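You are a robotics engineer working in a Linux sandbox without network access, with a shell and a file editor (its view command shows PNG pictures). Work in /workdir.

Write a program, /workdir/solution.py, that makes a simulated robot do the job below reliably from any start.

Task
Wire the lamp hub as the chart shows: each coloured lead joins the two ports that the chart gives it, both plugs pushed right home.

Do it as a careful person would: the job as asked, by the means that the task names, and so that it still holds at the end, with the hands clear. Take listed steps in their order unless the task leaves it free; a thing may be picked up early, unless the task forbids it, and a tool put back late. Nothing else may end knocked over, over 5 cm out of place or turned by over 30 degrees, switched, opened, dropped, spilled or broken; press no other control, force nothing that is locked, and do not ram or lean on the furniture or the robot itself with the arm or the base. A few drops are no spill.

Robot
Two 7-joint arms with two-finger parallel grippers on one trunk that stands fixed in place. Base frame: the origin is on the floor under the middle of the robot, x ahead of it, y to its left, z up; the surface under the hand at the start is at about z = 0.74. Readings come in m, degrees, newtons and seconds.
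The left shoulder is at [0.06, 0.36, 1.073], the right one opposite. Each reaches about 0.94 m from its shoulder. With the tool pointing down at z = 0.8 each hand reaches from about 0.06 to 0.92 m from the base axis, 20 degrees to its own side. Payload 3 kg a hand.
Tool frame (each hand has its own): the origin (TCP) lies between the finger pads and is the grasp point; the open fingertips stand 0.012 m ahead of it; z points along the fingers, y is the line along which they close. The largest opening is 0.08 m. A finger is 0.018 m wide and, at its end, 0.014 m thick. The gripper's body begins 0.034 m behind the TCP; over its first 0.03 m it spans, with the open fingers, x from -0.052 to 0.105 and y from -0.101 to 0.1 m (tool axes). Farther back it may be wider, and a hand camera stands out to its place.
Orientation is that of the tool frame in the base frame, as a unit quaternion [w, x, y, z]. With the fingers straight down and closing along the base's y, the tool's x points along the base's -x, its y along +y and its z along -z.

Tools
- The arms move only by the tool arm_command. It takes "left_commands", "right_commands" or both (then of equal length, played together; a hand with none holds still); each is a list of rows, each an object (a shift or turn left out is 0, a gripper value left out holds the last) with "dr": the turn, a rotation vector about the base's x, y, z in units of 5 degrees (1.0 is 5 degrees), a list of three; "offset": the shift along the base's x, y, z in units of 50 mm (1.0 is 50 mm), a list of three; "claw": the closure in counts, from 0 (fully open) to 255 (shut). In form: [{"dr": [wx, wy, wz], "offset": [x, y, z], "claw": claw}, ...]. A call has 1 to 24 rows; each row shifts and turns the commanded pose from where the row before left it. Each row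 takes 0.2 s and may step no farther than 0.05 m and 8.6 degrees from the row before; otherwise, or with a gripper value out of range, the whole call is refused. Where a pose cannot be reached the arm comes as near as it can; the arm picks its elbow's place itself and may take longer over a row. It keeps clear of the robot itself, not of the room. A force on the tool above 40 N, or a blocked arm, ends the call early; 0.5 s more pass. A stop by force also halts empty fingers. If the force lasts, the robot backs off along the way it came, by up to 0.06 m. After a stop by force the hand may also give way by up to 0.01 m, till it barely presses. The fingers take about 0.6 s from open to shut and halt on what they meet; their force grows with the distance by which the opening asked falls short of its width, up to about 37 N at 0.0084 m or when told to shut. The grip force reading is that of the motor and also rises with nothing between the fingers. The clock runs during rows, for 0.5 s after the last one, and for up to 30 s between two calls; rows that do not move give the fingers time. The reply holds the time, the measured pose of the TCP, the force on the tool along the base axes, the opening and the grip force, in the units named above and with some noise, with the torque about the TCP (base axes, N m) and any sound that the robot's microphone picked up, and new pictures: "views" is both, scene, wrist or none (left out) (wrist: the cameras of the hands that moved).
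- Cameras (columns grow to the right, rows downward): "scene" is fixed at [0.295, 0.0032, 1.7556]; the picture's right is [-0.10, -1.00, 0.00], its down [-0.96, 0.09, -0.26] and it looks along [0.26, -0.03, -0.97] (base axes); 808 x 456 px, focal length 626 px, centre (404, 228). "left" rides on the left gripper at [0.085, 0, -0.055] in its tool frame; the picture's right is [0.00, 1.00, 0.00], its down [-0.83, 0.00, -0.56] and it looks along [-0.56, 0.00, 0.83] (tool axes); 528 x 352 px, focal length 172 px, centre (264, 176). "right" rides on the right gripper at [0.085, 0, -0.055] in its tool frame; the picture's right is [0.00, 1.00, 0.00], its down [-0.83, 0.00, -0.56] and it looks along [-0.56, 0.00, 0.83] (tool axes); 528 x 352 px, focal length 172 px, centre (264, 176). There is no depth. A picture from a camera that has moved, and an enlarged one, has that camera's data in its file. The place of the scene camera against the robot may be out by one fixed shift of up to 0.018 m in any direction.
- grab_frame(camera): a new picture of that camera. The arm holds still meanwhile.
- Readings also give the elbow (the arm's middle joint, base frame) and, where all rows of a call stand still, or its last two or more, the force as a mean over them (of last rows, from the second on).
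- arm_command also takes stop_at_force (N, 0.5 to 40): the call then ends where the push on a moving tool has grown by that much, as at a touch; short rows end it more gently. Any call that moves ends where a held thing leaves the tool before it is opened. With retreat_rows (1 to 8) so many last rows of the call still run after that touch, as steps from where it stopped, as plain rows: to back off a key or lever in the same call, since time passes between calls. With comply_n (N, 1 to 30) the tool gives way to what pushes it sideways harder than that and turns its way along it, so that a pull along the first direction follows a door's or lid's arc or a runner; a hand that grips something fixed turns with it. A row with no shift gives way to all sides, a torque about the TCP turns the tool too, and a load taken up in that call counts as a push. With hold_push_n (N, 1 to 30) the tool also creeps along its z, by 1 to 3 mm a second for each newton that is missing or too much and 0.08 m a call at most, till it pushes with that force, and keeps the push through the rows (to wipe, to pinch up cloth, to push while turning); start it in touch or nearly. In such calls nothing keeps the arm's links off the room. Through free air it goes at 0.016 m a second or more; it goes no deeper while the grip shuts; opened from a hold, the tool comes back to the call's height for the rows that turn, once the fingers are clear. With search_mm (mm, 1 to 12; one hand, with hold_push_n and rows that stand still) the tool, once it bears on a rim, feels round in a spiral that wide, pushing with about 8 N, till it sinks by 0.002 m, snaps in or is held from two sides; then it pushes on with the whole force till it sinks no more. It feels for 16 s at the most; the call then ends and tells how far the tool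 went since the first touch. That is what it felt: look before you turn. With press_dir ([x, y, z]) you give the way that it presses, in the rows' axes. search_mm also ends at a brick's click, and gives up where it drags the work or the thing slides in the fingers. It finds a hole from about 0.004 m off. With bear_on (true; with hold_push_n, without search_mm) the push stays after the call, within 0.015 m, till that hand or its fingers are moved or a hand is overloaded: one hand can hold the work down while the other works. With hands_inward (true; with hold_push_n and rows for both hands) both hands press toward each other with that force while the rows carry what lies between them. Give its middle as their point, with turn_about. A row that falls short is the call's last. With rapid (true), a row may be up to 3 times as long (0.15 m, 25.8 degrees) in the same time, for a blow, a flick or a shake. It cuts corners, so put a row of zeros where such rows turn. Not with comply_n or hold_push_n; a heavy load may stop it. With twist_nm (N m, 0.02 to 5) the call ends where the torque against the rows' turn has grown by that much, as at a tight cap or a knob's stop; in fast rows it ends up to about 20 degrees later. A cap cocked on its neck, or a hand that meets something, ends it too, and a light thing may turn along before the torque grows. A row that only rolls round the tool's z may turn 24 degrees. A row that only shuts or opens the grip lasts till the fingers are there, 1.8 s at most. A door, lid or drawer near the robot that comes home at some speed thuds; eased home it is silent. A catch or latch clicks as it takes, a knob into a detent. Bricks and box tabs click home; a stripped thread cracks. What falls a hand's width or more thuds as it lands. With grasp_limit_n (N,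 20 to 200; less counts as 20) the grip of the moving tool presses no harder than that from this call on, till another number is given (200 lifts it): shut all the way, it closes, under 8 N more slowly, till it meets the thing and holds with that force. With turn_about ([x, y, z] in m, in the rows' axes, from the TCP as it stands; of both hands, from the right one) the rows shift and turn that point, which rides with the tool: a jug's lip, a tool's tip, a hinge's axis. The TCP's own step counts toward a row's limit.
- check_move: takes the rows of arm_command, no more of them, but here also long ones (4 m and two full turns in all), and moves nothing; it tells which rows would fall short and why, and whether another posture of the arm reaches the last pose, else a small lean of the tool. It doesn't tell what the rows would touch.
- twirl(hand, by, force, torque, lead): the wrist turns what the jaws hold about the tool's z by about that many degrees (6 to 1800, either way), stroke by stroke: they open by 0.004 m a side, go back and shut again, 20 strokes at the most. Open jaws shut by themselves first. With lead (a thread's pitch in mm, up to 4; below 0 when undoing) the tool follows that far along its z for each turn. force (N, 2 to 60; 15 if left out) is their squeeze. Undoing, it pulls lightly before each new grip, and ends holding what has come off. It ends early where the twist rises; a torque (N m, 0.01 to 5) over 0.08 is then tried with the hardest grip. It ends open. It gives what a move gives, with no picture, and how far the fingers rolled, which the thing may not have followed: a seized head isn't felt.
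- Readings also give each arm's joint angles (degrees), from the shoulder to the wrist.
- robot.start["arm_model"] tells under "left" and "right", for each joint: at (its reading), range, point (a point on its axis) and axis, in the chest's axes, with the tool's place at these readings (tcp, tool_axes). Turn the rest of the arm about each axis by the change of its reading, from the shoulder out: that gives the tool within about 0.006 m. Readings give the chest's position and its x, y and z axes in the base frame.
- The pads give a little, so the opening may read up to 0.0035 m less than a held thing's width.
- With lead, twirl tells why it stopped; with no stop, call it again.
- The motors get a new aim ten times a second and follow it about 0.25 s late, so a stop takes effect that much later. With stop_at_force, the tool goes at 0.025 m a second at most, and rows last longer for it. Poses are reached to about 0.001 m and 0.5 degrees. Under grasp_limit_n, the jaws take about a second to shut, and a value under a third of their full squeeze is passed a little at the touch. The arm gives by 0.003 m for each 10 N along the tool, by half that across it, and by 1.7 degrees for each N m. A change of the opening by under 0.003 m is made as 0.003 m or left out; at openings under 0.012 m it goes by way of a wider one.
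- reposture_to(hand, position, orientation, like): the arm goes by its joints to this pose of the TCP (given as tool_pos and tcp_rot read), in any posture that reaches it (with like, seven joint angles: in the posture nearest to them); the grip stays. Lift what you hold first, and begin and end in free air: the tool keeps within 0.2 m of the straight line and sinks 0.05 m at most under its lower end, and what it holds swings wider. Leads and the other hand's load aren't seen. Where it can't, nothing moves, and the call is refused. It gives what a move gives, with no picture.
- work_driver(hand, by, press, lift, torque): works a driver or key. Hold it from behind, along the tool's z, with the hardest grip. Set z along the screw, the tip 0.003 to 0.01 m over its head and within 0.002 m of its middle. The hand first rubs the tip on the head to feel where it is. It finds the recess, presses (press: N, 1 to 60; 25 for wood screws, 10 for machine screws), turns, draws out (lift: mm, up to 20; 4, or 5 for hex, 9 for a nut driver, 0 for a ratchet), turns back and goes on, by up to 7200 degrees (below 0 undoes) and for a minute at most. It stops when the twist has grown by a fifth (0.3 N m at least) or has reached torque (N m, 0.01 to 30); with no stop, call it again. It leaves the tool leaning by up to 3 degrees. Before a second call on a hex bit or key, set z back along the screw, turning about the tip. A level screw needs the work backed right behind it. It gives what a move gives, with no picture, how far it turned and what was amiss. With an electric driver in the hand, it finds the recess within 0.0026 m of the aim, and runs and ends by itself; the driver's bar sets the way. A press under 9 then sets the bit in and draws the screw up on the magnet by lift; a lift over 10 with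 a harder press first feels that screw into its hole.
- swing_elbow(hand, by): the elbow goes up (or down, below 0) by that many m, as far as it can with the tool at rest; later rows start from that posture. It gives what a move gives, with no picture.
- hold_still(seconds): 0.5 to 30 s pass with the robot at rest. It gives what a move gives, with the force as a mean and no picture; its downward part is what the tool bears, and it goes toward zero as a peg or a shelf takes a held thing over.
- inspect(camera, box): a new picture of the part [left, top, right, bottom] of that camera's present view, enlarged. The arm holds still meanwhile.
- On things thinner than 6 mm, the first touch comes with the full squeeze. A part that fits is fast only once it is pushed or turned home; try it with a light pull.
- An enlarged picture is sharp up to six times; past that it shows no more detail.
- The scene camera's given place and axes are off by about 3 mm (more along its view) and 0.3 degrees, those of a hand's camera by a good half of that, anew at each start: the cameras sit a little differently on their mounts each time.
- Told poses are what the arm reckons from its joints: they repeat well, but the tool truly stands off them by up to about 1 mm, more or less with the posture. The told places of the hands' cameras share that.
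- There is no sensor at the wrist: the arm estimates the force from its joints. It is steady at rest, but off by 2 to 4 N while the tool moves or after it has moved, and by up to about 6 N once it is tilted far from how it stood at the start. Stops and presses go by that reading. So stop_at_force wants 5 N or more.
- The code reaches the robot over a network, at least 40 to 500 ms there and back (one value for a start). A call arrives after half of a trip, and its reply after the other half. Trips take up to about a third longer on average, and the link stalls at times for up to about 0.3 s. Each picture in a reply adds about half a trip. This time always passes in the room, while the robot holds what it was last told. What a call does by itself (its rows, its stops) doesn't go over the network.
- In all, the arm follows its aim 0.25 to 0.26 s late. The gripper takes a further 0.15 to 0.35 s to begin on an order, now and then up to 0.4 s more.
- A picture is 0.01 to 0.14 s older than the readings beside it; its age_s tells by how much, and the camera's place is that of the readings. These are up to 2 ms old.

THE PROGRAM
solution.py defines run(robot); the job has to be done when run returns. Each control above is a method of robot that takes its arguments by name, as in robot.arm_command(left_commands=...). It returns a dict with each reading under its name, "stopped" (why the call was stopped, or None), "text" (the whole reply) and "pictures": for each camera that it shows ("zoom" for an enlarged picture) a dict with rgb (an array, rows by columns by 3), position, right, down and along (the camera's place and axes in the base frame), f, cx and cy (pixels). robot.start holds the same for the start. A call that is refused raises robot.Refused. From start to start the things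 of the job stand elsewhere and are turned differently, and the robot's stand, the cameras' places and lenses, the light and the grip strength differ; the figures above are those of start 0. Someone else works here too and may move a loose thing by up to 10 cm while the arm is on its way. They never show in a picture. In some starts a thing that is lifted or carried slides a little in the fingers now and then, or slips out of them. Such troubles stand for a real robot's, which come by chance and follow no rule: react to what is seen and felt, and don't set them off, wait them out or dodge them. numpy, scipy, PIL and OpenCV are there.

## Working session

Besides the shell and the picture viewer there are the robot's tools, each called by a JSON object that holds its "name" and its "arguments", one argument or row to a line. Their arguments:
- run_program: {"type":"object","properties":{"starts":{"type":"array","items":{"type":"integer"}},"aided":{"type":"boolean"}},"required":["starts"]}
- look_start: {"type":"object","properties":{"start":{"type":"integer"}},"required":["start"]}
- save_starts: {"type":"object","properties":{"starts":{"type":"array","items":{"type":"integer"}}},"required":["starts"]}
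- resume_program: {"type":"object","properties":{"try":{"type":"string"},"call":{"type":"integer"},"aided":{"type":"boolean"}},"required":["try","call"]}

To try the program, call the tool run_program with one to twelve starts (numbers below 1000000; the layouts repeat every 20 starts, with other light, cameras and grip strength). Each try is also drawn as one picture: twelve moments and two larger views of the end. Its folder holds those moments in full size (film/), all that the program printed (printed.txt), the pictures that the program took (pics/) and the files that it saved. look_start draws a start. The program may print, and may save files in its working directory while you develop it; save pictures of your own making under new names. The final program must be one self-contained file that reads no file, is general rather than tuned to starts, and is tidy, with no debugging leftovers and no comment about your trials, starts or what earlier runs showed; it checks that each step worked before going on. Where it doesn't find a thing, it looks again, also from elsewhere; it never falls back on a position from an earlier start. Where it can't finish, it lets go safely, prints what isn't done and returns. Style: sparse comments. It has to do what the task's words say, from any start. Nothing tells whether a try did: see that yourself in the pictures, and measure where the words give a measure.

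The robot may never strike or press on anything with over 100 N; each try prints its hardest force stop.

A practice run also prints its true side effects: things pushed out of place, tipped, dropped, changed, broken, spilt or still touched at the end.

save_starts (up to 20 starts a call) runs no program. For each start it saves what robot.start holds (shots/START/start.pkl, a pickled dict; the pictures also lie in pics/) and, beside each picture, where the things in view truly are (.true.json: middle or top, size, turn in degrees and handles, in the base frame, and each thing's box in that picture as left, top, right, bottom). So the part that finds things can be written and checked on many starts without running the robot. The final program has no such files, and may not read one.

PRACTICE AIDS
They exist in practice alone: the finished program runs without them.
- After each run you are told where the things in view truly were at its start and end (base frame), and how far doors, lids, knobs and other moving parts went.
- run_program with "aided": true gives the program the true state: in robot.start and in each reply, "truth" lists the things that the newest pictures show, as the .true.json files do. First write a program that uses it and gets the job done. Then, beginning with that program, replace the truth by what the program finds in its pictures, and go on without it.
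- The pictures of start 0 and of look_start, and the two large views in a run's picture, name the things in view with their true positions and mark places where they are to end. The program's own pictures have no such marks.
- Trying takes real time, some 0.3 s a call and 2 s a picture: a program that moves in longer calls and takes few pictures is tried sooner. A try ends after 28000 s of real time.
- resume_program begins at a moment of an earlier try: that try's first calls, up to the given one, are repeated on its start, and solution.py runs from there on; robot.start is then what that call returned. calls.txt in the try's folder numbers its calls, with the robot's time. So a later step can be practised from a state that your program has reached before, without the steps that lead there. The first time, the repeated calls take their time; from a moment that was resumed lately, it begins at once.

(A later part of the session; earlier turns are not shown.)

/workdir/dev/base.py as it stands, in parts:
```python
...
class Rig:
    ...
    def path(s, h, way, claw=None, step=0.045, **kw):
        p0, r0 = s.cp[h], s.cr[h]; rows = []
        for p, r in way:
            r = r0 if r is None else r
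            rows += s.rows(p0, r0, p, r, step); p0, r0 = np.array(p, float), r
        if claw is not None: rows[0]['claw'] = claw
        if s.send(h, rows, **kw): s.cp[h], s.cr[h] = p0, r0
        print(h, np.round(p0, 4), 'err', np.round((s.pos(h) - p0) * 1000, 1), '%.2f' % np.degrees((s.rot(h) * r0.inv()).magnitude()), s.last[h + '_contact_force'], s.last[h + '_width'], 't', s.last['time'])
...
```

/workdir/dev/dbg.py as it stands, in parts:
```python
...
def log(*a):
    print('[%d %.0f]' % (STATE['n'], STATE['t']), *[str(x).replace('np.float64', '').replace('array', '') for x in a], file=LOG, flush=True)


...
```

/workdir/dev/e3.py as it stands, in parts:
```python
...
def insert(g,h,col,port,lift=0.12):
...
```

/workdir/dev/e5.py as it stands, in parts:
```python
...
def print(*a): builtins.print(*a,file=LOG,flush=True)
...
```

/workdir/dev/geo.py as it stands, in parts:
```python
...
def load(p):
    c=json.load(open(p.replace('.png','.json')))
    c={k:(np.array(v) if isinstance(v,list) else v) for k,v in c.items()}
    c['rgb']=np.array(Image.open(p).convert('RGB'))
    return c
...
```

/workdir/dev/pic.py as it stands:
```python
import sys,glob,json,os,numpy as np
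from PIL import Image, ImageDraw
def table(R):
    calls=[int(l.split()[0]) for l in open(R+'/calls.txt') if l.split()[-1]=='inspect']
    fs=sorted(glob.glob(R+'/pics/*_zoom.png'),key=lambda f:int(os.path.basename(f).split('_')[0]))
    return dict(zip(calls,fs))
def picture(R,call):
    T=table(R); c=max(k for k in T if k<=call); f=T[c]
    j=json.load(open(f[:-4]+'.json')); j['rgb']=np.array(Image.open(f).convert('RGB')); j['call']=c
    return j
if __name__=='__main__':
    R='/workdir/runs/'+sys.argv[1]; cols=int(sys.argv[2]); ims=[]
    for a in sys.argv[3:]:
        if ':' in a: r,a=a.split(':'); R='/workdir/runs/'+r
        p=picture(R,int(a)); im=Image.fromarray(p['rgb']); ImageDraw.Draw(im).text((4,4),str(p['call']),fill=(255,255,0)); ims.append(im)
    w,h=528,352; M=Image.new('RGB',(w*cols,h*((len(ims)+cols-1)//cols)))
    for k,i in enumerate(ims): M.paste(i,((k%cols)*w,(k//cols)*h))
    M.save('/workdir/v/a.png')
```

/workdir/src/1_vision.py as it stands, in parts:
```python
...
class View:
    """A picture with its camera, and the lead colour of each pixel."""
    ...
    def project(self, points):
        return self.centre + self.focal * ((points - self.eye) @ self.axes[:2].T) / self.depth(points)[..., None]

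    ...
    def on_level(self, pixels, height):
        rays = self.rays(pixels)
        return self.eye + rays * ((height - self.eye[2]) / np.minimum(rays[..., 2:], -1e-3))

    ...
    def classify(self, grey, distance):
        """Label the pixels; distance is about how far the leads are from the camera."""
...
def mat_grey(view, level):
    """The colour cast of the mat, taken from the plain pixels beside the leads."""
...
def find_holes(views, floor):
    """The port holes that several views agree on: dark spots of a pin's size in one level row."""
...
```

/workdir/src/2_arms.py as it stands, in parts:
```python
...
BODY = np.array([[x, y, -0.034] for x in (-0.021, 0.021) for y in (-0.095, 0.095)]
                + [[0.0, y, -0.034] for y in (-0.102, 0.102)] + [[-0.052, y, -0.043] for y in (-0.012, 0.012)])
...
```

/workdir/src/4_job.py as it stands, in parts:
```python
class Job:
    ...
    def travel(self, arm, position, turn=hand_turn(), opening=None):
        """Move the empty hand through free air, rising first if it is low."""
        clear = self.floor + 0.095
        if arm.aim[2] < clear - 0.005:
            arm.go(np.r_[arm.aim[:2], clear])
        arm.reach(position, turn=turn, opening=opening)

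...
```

View /workdir/v/a.png

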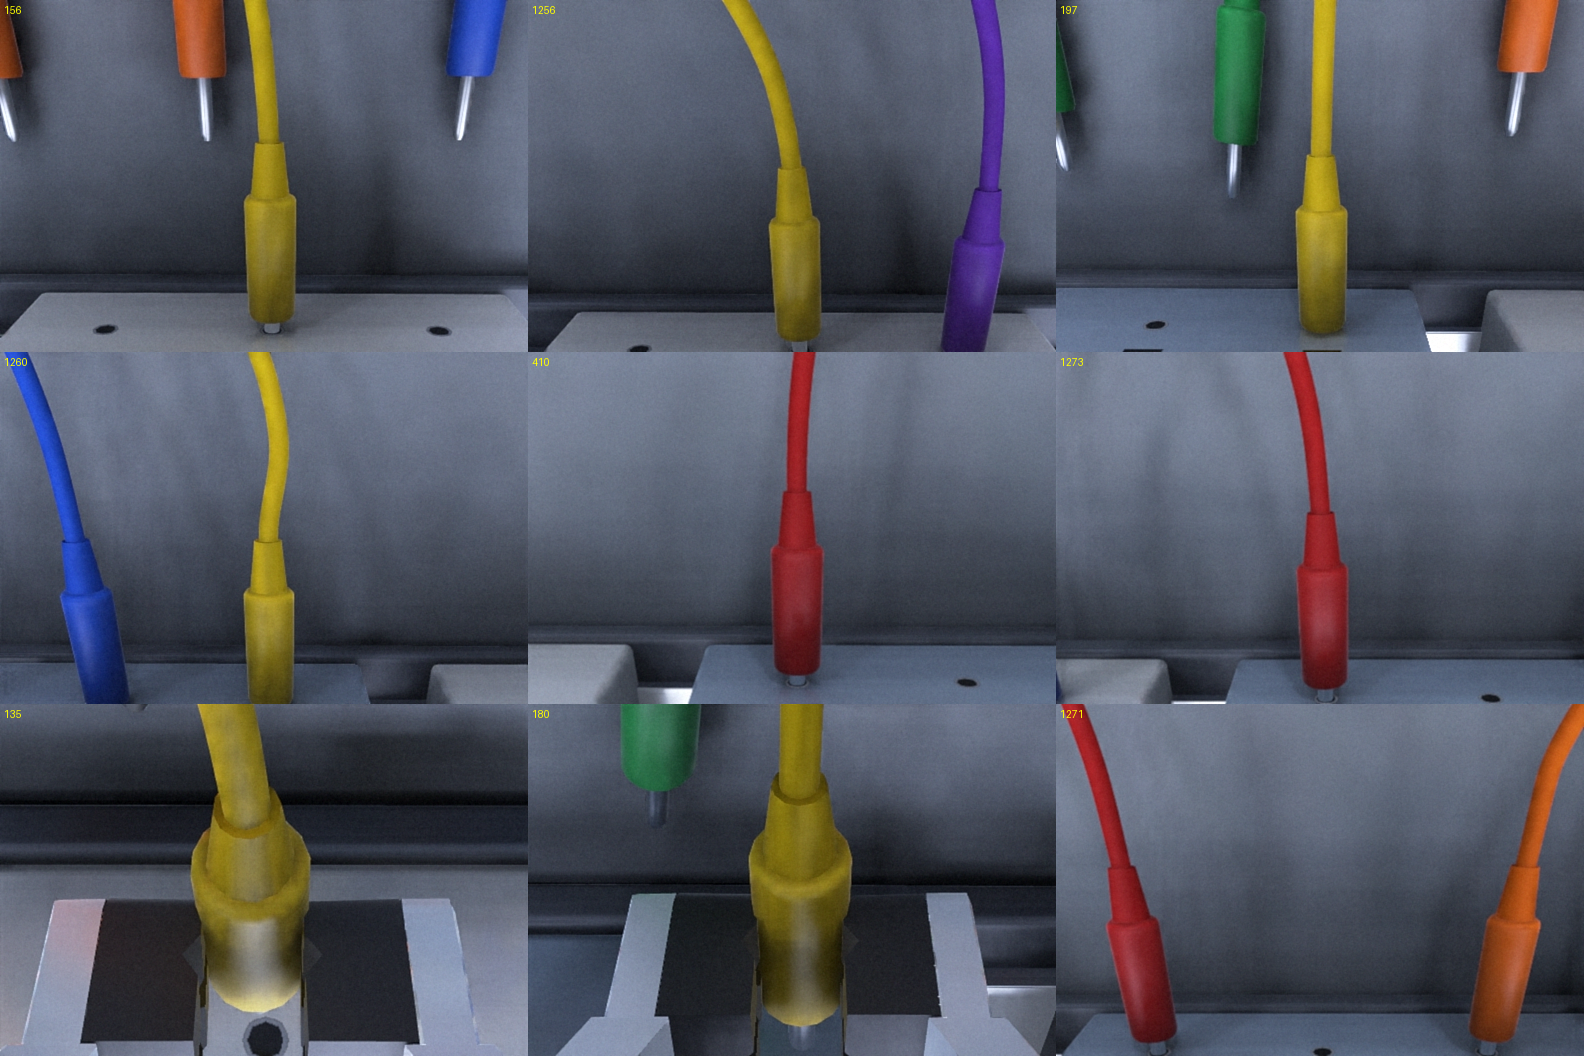

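```bash
cd /workdir; cat > dev/t4.py <<'E'
import sys,re; sys.path.insert(0,'/workdir/dev')
from pic import picture
exec(open('/workdir/src/1_vision.py').read())
np.set_printoptions(precision=1,suppress=True,linewidth=200)
for run in sys.argv[1:]:
    R='/workdir/runs/'+run; L=open(R+'/log.txt').read().split('\n')
    cs=[int(l[1:].split()[0]) for l in L if ' holes ' in l][0]
    from pic import table
    T=sorted(c for c in table(R) if 4<c<=cs)
    H=[find_holes([View(picture(R,c)) for c in T[k:k+5]],0.75) for k in (0,5)]
    seq=[]; side='left'
    for l in L:
        m=re.match(r'\[(\d+) (\d+)\]\s+(.*)',l)
        if not m: continue
        c,t,r=int(m[1]),int(m[2]),m[3]
        if r.startswith('>'): side=r.split()[1]
        if r.startswith('push gap'): w=r.split(); seq.append('%s/%.0f%s'%(w[2],float(w[4]),'S' if 'snap' in r else ''))
        if r.startswith('in hand'): ih=r[8:50]
        if r.startswith('seated') and seq:
            v=View(picture(R,c)); h=H[side=='right']; out=[]
            g=cv2.GaussianBlur(v.rgb.mean(2),(0,0),1.5)
            for p in h:
                q=v.project(p)
                if 20<q[0]<508 and 20<q[1]<350:
                    x,y=int(q[0]),int(q[1]); w=g[y-8:y+32,x-10:x+10]; k=np.unravel_index(w.argmin(),w.shape)
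                    if w.min()<0.55*np.median(w): out.append(((v.on_level(np.array([x-10+k[1],y-8+k[0]]),p[2])-p)[0]*1e3).round(1))
            print(t,side[0],r.split()[1],'gap',r.split()[4],'hub',[float(o) for o in out],ih if 0 else '',' '.join(seq)); seq=[]
E
python dev/t4.py 008_start31 008_start0; grep "loose blue" runs/008_start31/log.txt | head -3 | cut -c1-100;  grep "loose purple" runs/008_start31/log.txt | head -3 | cut -c1-100
```

```text
280 l 1 gap -0.06 hub [3.6, 3.2]  4.0/6 2.8/7 2.6/12 2.3/16 2.4/15 1.7/17 1.2/19 -0.2/18 -1.4/18 -1.5/18 -3.7/19 -4.4/22 -4.5/25
350 l 3 gap -3.37 hub [2.9]  2.9/3 2.3/5 1.9/8 1.5/12 0.8/14 0.6/15 -0.2/18 -1.9/16 -2.5/18 -3.7/17S
748 r 9 gap 0.52 hub [3.1, -0.2]  6.0/-0 6.0/4 4.9/6 3.9/6 3.4/8 2.8/11 2.5/14 2.4/15 1.3/17 0.8/21 0.7/22 -0.3/23 -1.6/24 -3.0/23
812 r 12 gap -2.21 hub [2.5]  3.7/9 3.4/10 2.6/14 2.2/16 1.5/18 1.2/19 0.0/19 -0.9/18 -2.4/19S
971 l 6 gap -2.64 hub [4.5, 4.2]  6.3/1 5.3/1 4.9/3 4.8/4 2.9/2 1.6/2 1.3/4 0.8/6 -0.3/10 -0.7/12 -0.8/13 -1.2/16 -2.1/16 -3.1/18
1043 r 11 gap -3.27 hub [4.7]  4.3/3 4.3/5 2.9/4 1.9/8 1.6/10 1.2/12 0.9/14 0.4/16 -0.1/19 -0.5/21 -1.4/23 -2.6/23 -4.8/20 -5.5/20
1112 l 7 gap -1.73 hub [5.9]  4.1/4 3.9/5 2.4/5 1.6/6 0.8/9 0.4/12 0.3/13 -0.2/17 -0.5/21 -0.6/22 -1.6/22 -2.8/22 -3.8/22 -4.7/21
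1657 l 4 gap -7.02 hub [6.7]  2.3/1 0.9/1 -0.4/2 -1.0/2 -1.6/3 -2.2/5 -2.7/7 -3.6/11 -4.1/11 -5.5/11 -6.8/11S
1727 r 10 gap -6.57 hub []  2.2/5 0.7/5 0.2/7 -0.3/9 -0.4/10 -1.2/14 -1.6/16 -2.3/18 -4.6/14 -5.7/13S
1960 l 5 gap -2.96 hub []  4.6/4 4.4/6 2.4/3 2.1/4 1.1/6 -0.5/4 -1.9/4 -2.3/7 -2.6/9 -3.1/11 -3.4/13 -3.5/16 -4.1/19 -5.2/21
2031 l 0 gap -8.34 hub []  1.9/1 1.0/2 -0.2/3 -1.4/3 -2.2/4 -3.0/5 -3.9/7 -4.4/8 -5.3/9 -6.1/11 -6.8/12 -7.6/14 -8.5/14S
2092 r 13 gap -6.36 hub []  2.7/4 1.4/4 0.3/4 -0.8/5 -1.5/7 -2.1/8 -2.9/10 -3.4/12 -5.0/14 -6.1/12S
3316 l 2 gap -5.83 hub []  1.9/-0 0.7/3 0.3/5 -0.2/6 -1.7/6 -2.3/7 -3.3/9 -4.2/11 -4.4/12 -5.3/15 -5.5/17 -5.8/20 -6.1/22 -6.7/23
3708 r 8 gap -0.29 hub []  1.5/0 -0.0/1 -1.2/1 -2.3/0 -3.0/0 -4.3/-0 -4.8/-0 -5.7/5 -5.8/10 -6.1/13 -6.1/14 -6.6/18 -6.7/19 -7.3/22
219 l 1 gap 2.55 hub [1.0, 0.8, 0.7]  7.0/4 7.0/7 6.9/10 6.8/12 6.4/15 5.9/19 5.6/21 4.8/23 4.4/23 2.8/23 1.6/23 0.3/23 -0.7/24 -0.8/26
235 l 1 gap -1.67 hub [1.7, 1.5]  2.7/3 2.7/9 2.6/12 2.5/15 1.2/16 -0.1/16 -1.4/17S
388 l 3 gap -1.31 hub [1.7]  4.8/6 4.7/9 4.1/11 3.7/12 3.3/14 3.1/15 2.4/18 1.3/18 0.5/19 -0.9/18S
484 l 9 gap -2.17 hub [2.5]  3.8/6 3.0/8 2.3/10 2.1/11 1.8/13 1.1/15 0.5/17 0.3/18 -2.2/15S
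547 r 12 gap -1.00 hub [2.6]  6.1/5 6.0/9 6.0/12 5.7/14 4.9/18 4.4/20 4.1/22 3.5/24 2.8/25 1.7/26 0.0/24 -0.2/25 -2.5/22 -4.0/20
775 r 11 gap -2.14 hub [2.6]  3.1/8 2.6/10 2.4/11 1.9/13 1.3/16 1.0/17 -0.6/16 -2.4/15S
830 r 6 gap -3.44 hub [3.7, 3.4]  2.9/5 2.1/6 1.7/8 0.9/11 0.3/13 0.0/15 -1.2/15 -2.3/14 -3.6/14S
893 l 7 gap -0.10 hub [4.4]  5.5/4 5.4/7 5.2/9 3.4/7 2.8/8 2.1/10 1.9/12 1.3/14 0.9/17 0.7/20 0.5/23 -0.1/24 -0.5/26 -0.8/26
1107 l 2 gap -5.13 hub []  3.2/6 2.8/10 2.3/13 2.2/14 1.7/16 1.2/19 0.4/21 0.0/22 -0.5/24 -2.9/20 -5.3/18S
1295 l 4 gap -5.04 hub [5.3]  4.2/7 2.0/6 1.7/6 1.0/8 0.1/11 -0.2/13 -0.9/14 -2.6/14 -3.4/14 -4.5/14S
1359 r 10 gap -1.25 hub []  4.2/5 3.6/6 1.8/7 1.7/7 1.3/10 0.9/13 0.6/16 -0.1/18 -0.5/21 -0.7/22 -1.2/24 -2.5/24 -3.4/24 -4.7/24
1586 l 5 gap -3.27 hub []  3.7/8 3.7/11 3.5/14 2.9/15 2.1/17 1.8/18 1.4/22 0.6/22 0.5/25 0.2/27 0.1/29 -1.2/29 -2.4/30 -3.3/30
1975 r 13 gap -6.52 hub []  2.5/5 1.5/5 0.2/6 -0.2/7 -0.2/10 -0.8/14 -1.9/15 -2.3/16 -3.0/20 -3.4/21 -5.5/19 -7.2/18S
4663 r 8 gap -6.99 hub []  2.0/8 0.7/8 -0.7/9 -1.5/10 -1.9/11 -2.8/13 -3.3/14 -5.3/13 -5.8/13S
[43 74] loose blue [((0.96), 347, 64, -1), ((0.95), 299, 64, 0), ((0.54), 301, 84, 170), ((0.51), 34
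[864 1540] loose blue [((0.96), 299, 64, 1), ((0.96), 347, 64, 1), ((0.54), 301, 87, 170), ((0.53), 
[888 1593] loose blue [((0.97), 51, 168, -59), ((0.96), 341, 64, 40), ((0.96), 55, 168, -65), ((0.65
[43 74] loose purple [((0.96), -356, 65, 0), ((0.96), -308, 65, 2), ((0.46), -649, 59, 152), ((0.44)
[969 1733] loose purple [((0.95), -356, 65, 0), ((0.92), -308, 64, -1), ((0.47), -498, 37, 132)]
[993 1784] loose purple [((0.97), -176, 160, 21), ((0.95), -354, 65, -7), ((0.77), -178, 160, 29), (
```

```bash
cd /workdir
grep -E "white" runs/008_start31/log.txt | sed -E 's/"(left|right) joints allow[^"]*",? ?//' | cut -c1-170 | sed -n '3,26p'; cat > dev/t5.py <<'E'
import pickle,glob,sys,numpy as np
from PIL import Image,ImageDraw
fs=sum([sorted(glob.glob('/workdir/runs/'+r+'/k*_held.pkl')) for r in sys.argv[1:]],[])
M=Image.new('RGB',(8*220,352*((len(fs)+7)//8)))
for k,f in enumerate(fs):
    d=pickle.load(open(f,'rb')); im=Image.fromarray(d['view']['rgb'][:,154:374]); ImageDraw.Draw(im).text((2,2),f[-22:-9],fill=(255,255,0)); M.paste(im,(k%8*220,k//8*352))
M.save('/workdir/v/b.png')
E
python dev/t5.py 008_start31 008_start0
```

```text
[43 74] order ('yellow', 'red', 'green', 'orange', 'blue', 'purple', 'white')
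[1128 2038] loose white [((0.91), -204, 61, 0), ((0.88), -249, 59, 0), ((0.7), -207, 55, -4)]
[1128 2038] MOVE white end 1 right port 13 cost 2.0
[1135 2048] study white rough [ 0.669  -0.196   0.7557  0.      0.    ] fit [ 0.6681 -0.1944  0.7541  0.0663 -0.5557]
[1142 2060] gripped 0.0098 Load(colour='white', middle=([0.0013, 0.0012, 0.0083]), axis=([-0.9999,  0.0047,  0.0109]), firm=True)
[1164 2092] seated 13 white gap -6.36 score 0.69 share 0.93
[1164 2092] SETBACK the white plug did not stay in its port
[1168 2098] loose white [((0.76), -205, 74, -184), ((0.75), -203, 62, -10), ((0.72), -207, 55, -13), ((0.68), -322, 31, -12)]
[1168 2098] MOVE white end 0 right port 8 cost 2.0
[1175 2107] study white rough [   0.654    -0.152     0.7557 -184.        0.    ] fit None
[1175 2107] SETBACK no white plug was seen from close by
[1179 2113] loose white [((0.89), -203, 59, -8), ((0.74), -311, 35, -12)]
[1179 2113] MOVE white end 1 right port 13 cost 2.0
[1186 2123] study white rough [  0.693   -0.258    0.7557 -12.       0.    ] fit None
[1186 2123] SETBACK no white plug was seen from close by
[1190 2129] loose white [((0.87), -203, 61, -7), ((0.68), -205, 71, -180), ((0.52), -315, 31, -12)]
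[1190 2129] MOVE white end 1 right port 13 cost 2.0
[1197 2139] study white rough [  0.6968  -0.2623   0.7557 -12.       0.    ] fit None
[1197 2139] SETBACK no white plug was seen from close by
[1201 2146] loose white [((0.73), -207, 54, -12), ((0.63), -206, 74, -180), ((0.52), -203, 66, -12)]
[1201 2146] MOVE white end 0 right port 8 cost 2.0
[1208 2156] study white rough [   0.654    -0.153     0.7557 -180.        0.    ] fit None
[1208 2156] SETBACK no white plug was seen from close by
[1212 2162] loose white [((0.88), -203, 60, -7), ((0.6), -313, 22, -10)]
```

View /workdir/v/b.png

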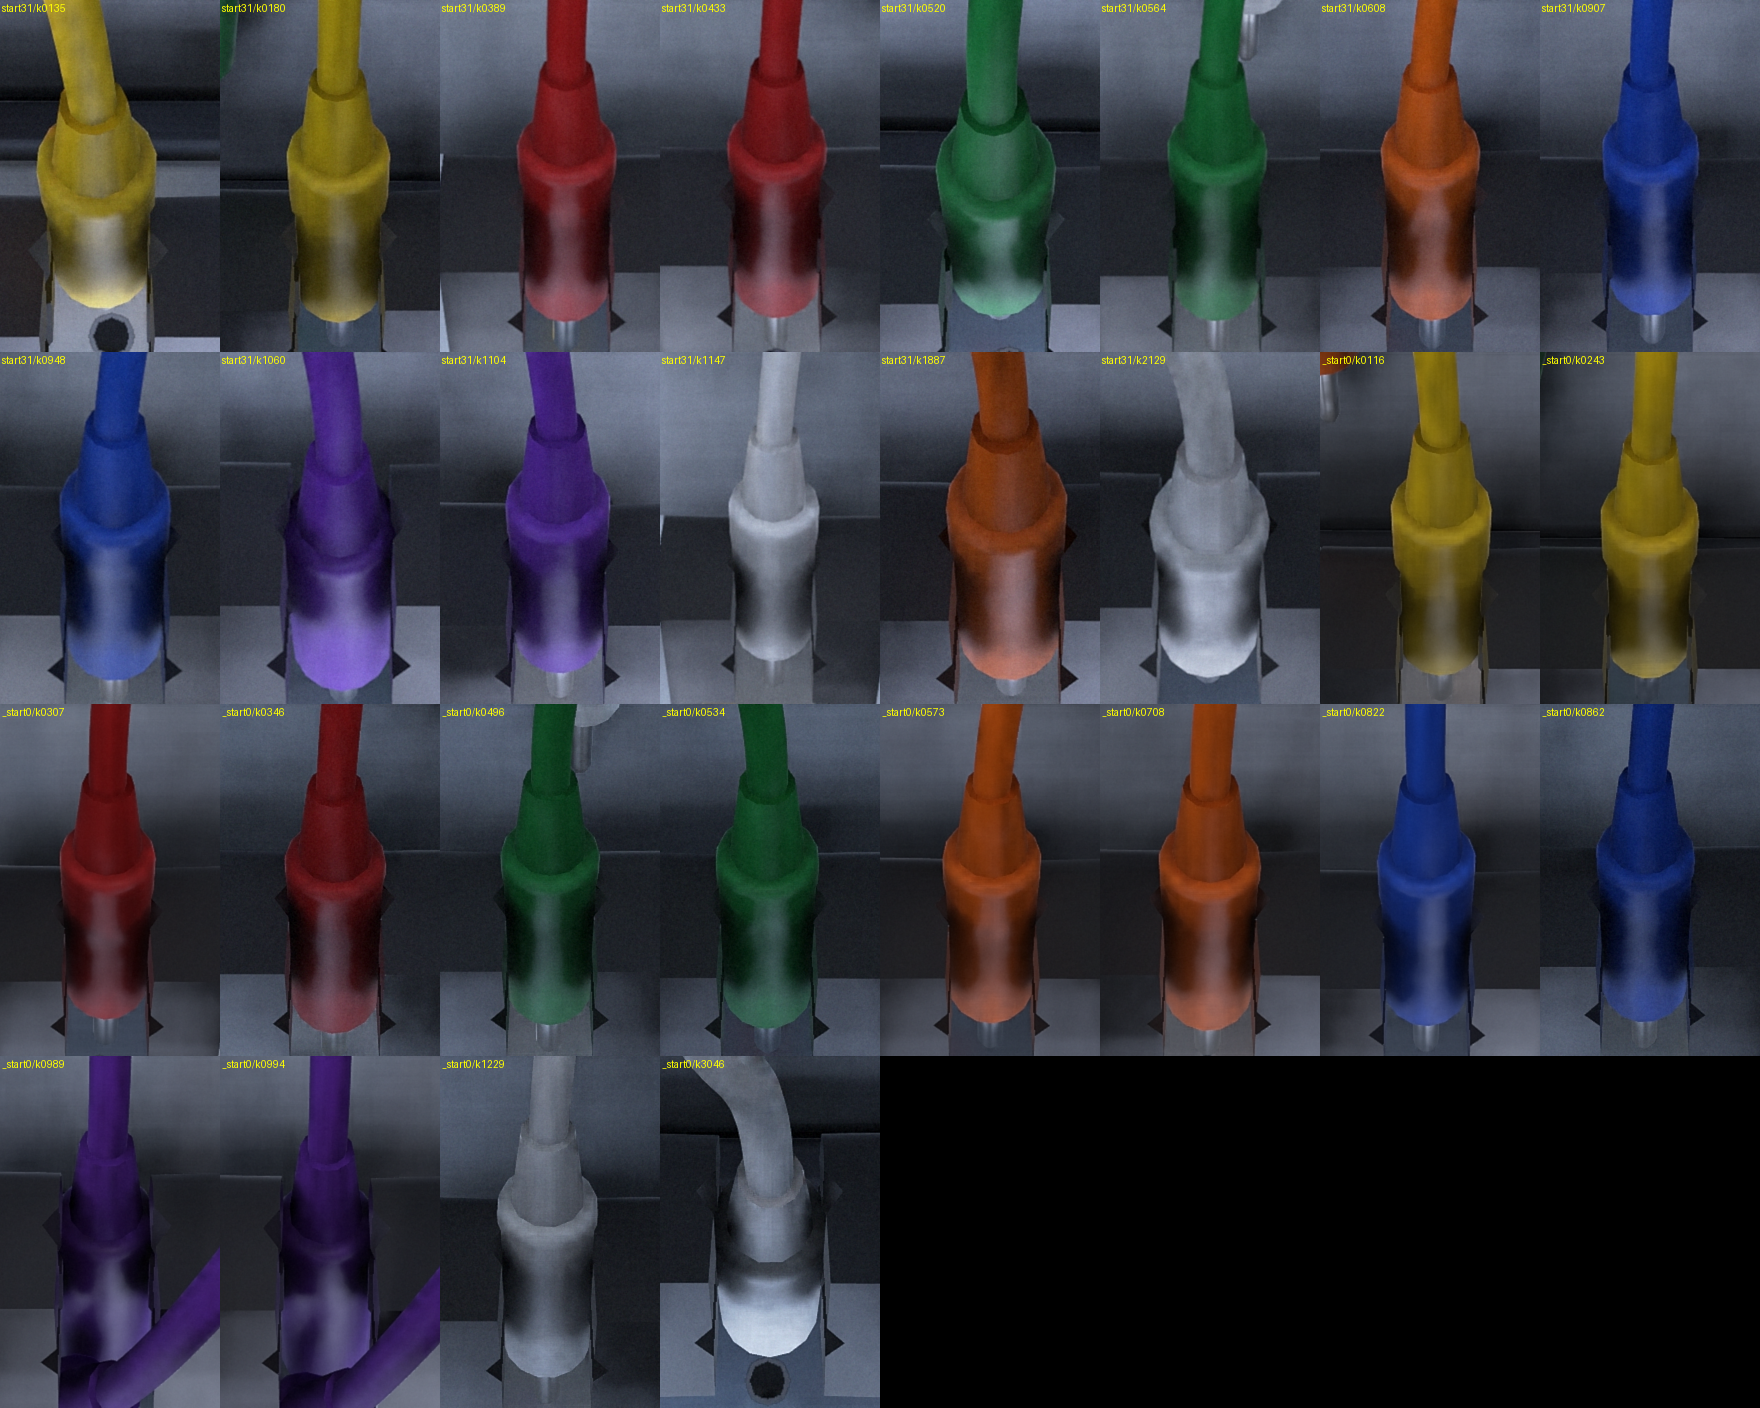

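```bash
cd /workdir; cat > dev/lab.py <<'E'
import sys,re; sys.path.insert(0,'/workdir/dev')
from pic import picture,table
from PIL import Image
import glob
exec(''.join(open(f).read() for f in sorted(glob.glob('/workdir/src/[123]*.py'))))
def log(*a): print(*a)
np.set_printoptions(precision=4,suppress=True,linewidth=200)
PAL=np.array([[255,0,0],[255,140,0],[255,255,0],[0,200,0],[0,80,255],[170,0,255],[255,255,255],[60,0,60],[0,0,0]],np.uint8)
def greys(R):
    return [mat_grey(View(picture(R,c)),0.75) for c in sorted(table(R))[:2]]
def last(R,call,n):
    return [c for c in sorted(table(R)) if c<=call][-n:]
def mont(ims,cols,out='/workdir/v/a.png'):
    ims=list(ims)+[np.zeros_like(ims[0])]*(-len(ims)%cols)
    Image.fromarray(np.vstack([np.hstack(ims[i:i+cols]) for i in range(0,len(ims),cols)])).save(out)
if __name__=='__main__':
    R='/workdir/runs/'+sys.argv[1]; G=greys(R)[sys.argv[2]=='r']; ims=[]
    for c in sys.argv[3:]:
        vs=[View(picture(R,k)).classify(G,0.16) for k in last(R,int(c),3)]
        ims+=[v.rgb.astype(np.uint8) for v in vs]+[PAL[v.labels] for v in vs]
    mont(ims,3)
E
python dev/lab.py 008_start31 r 1175
```

```text
(no output)
```

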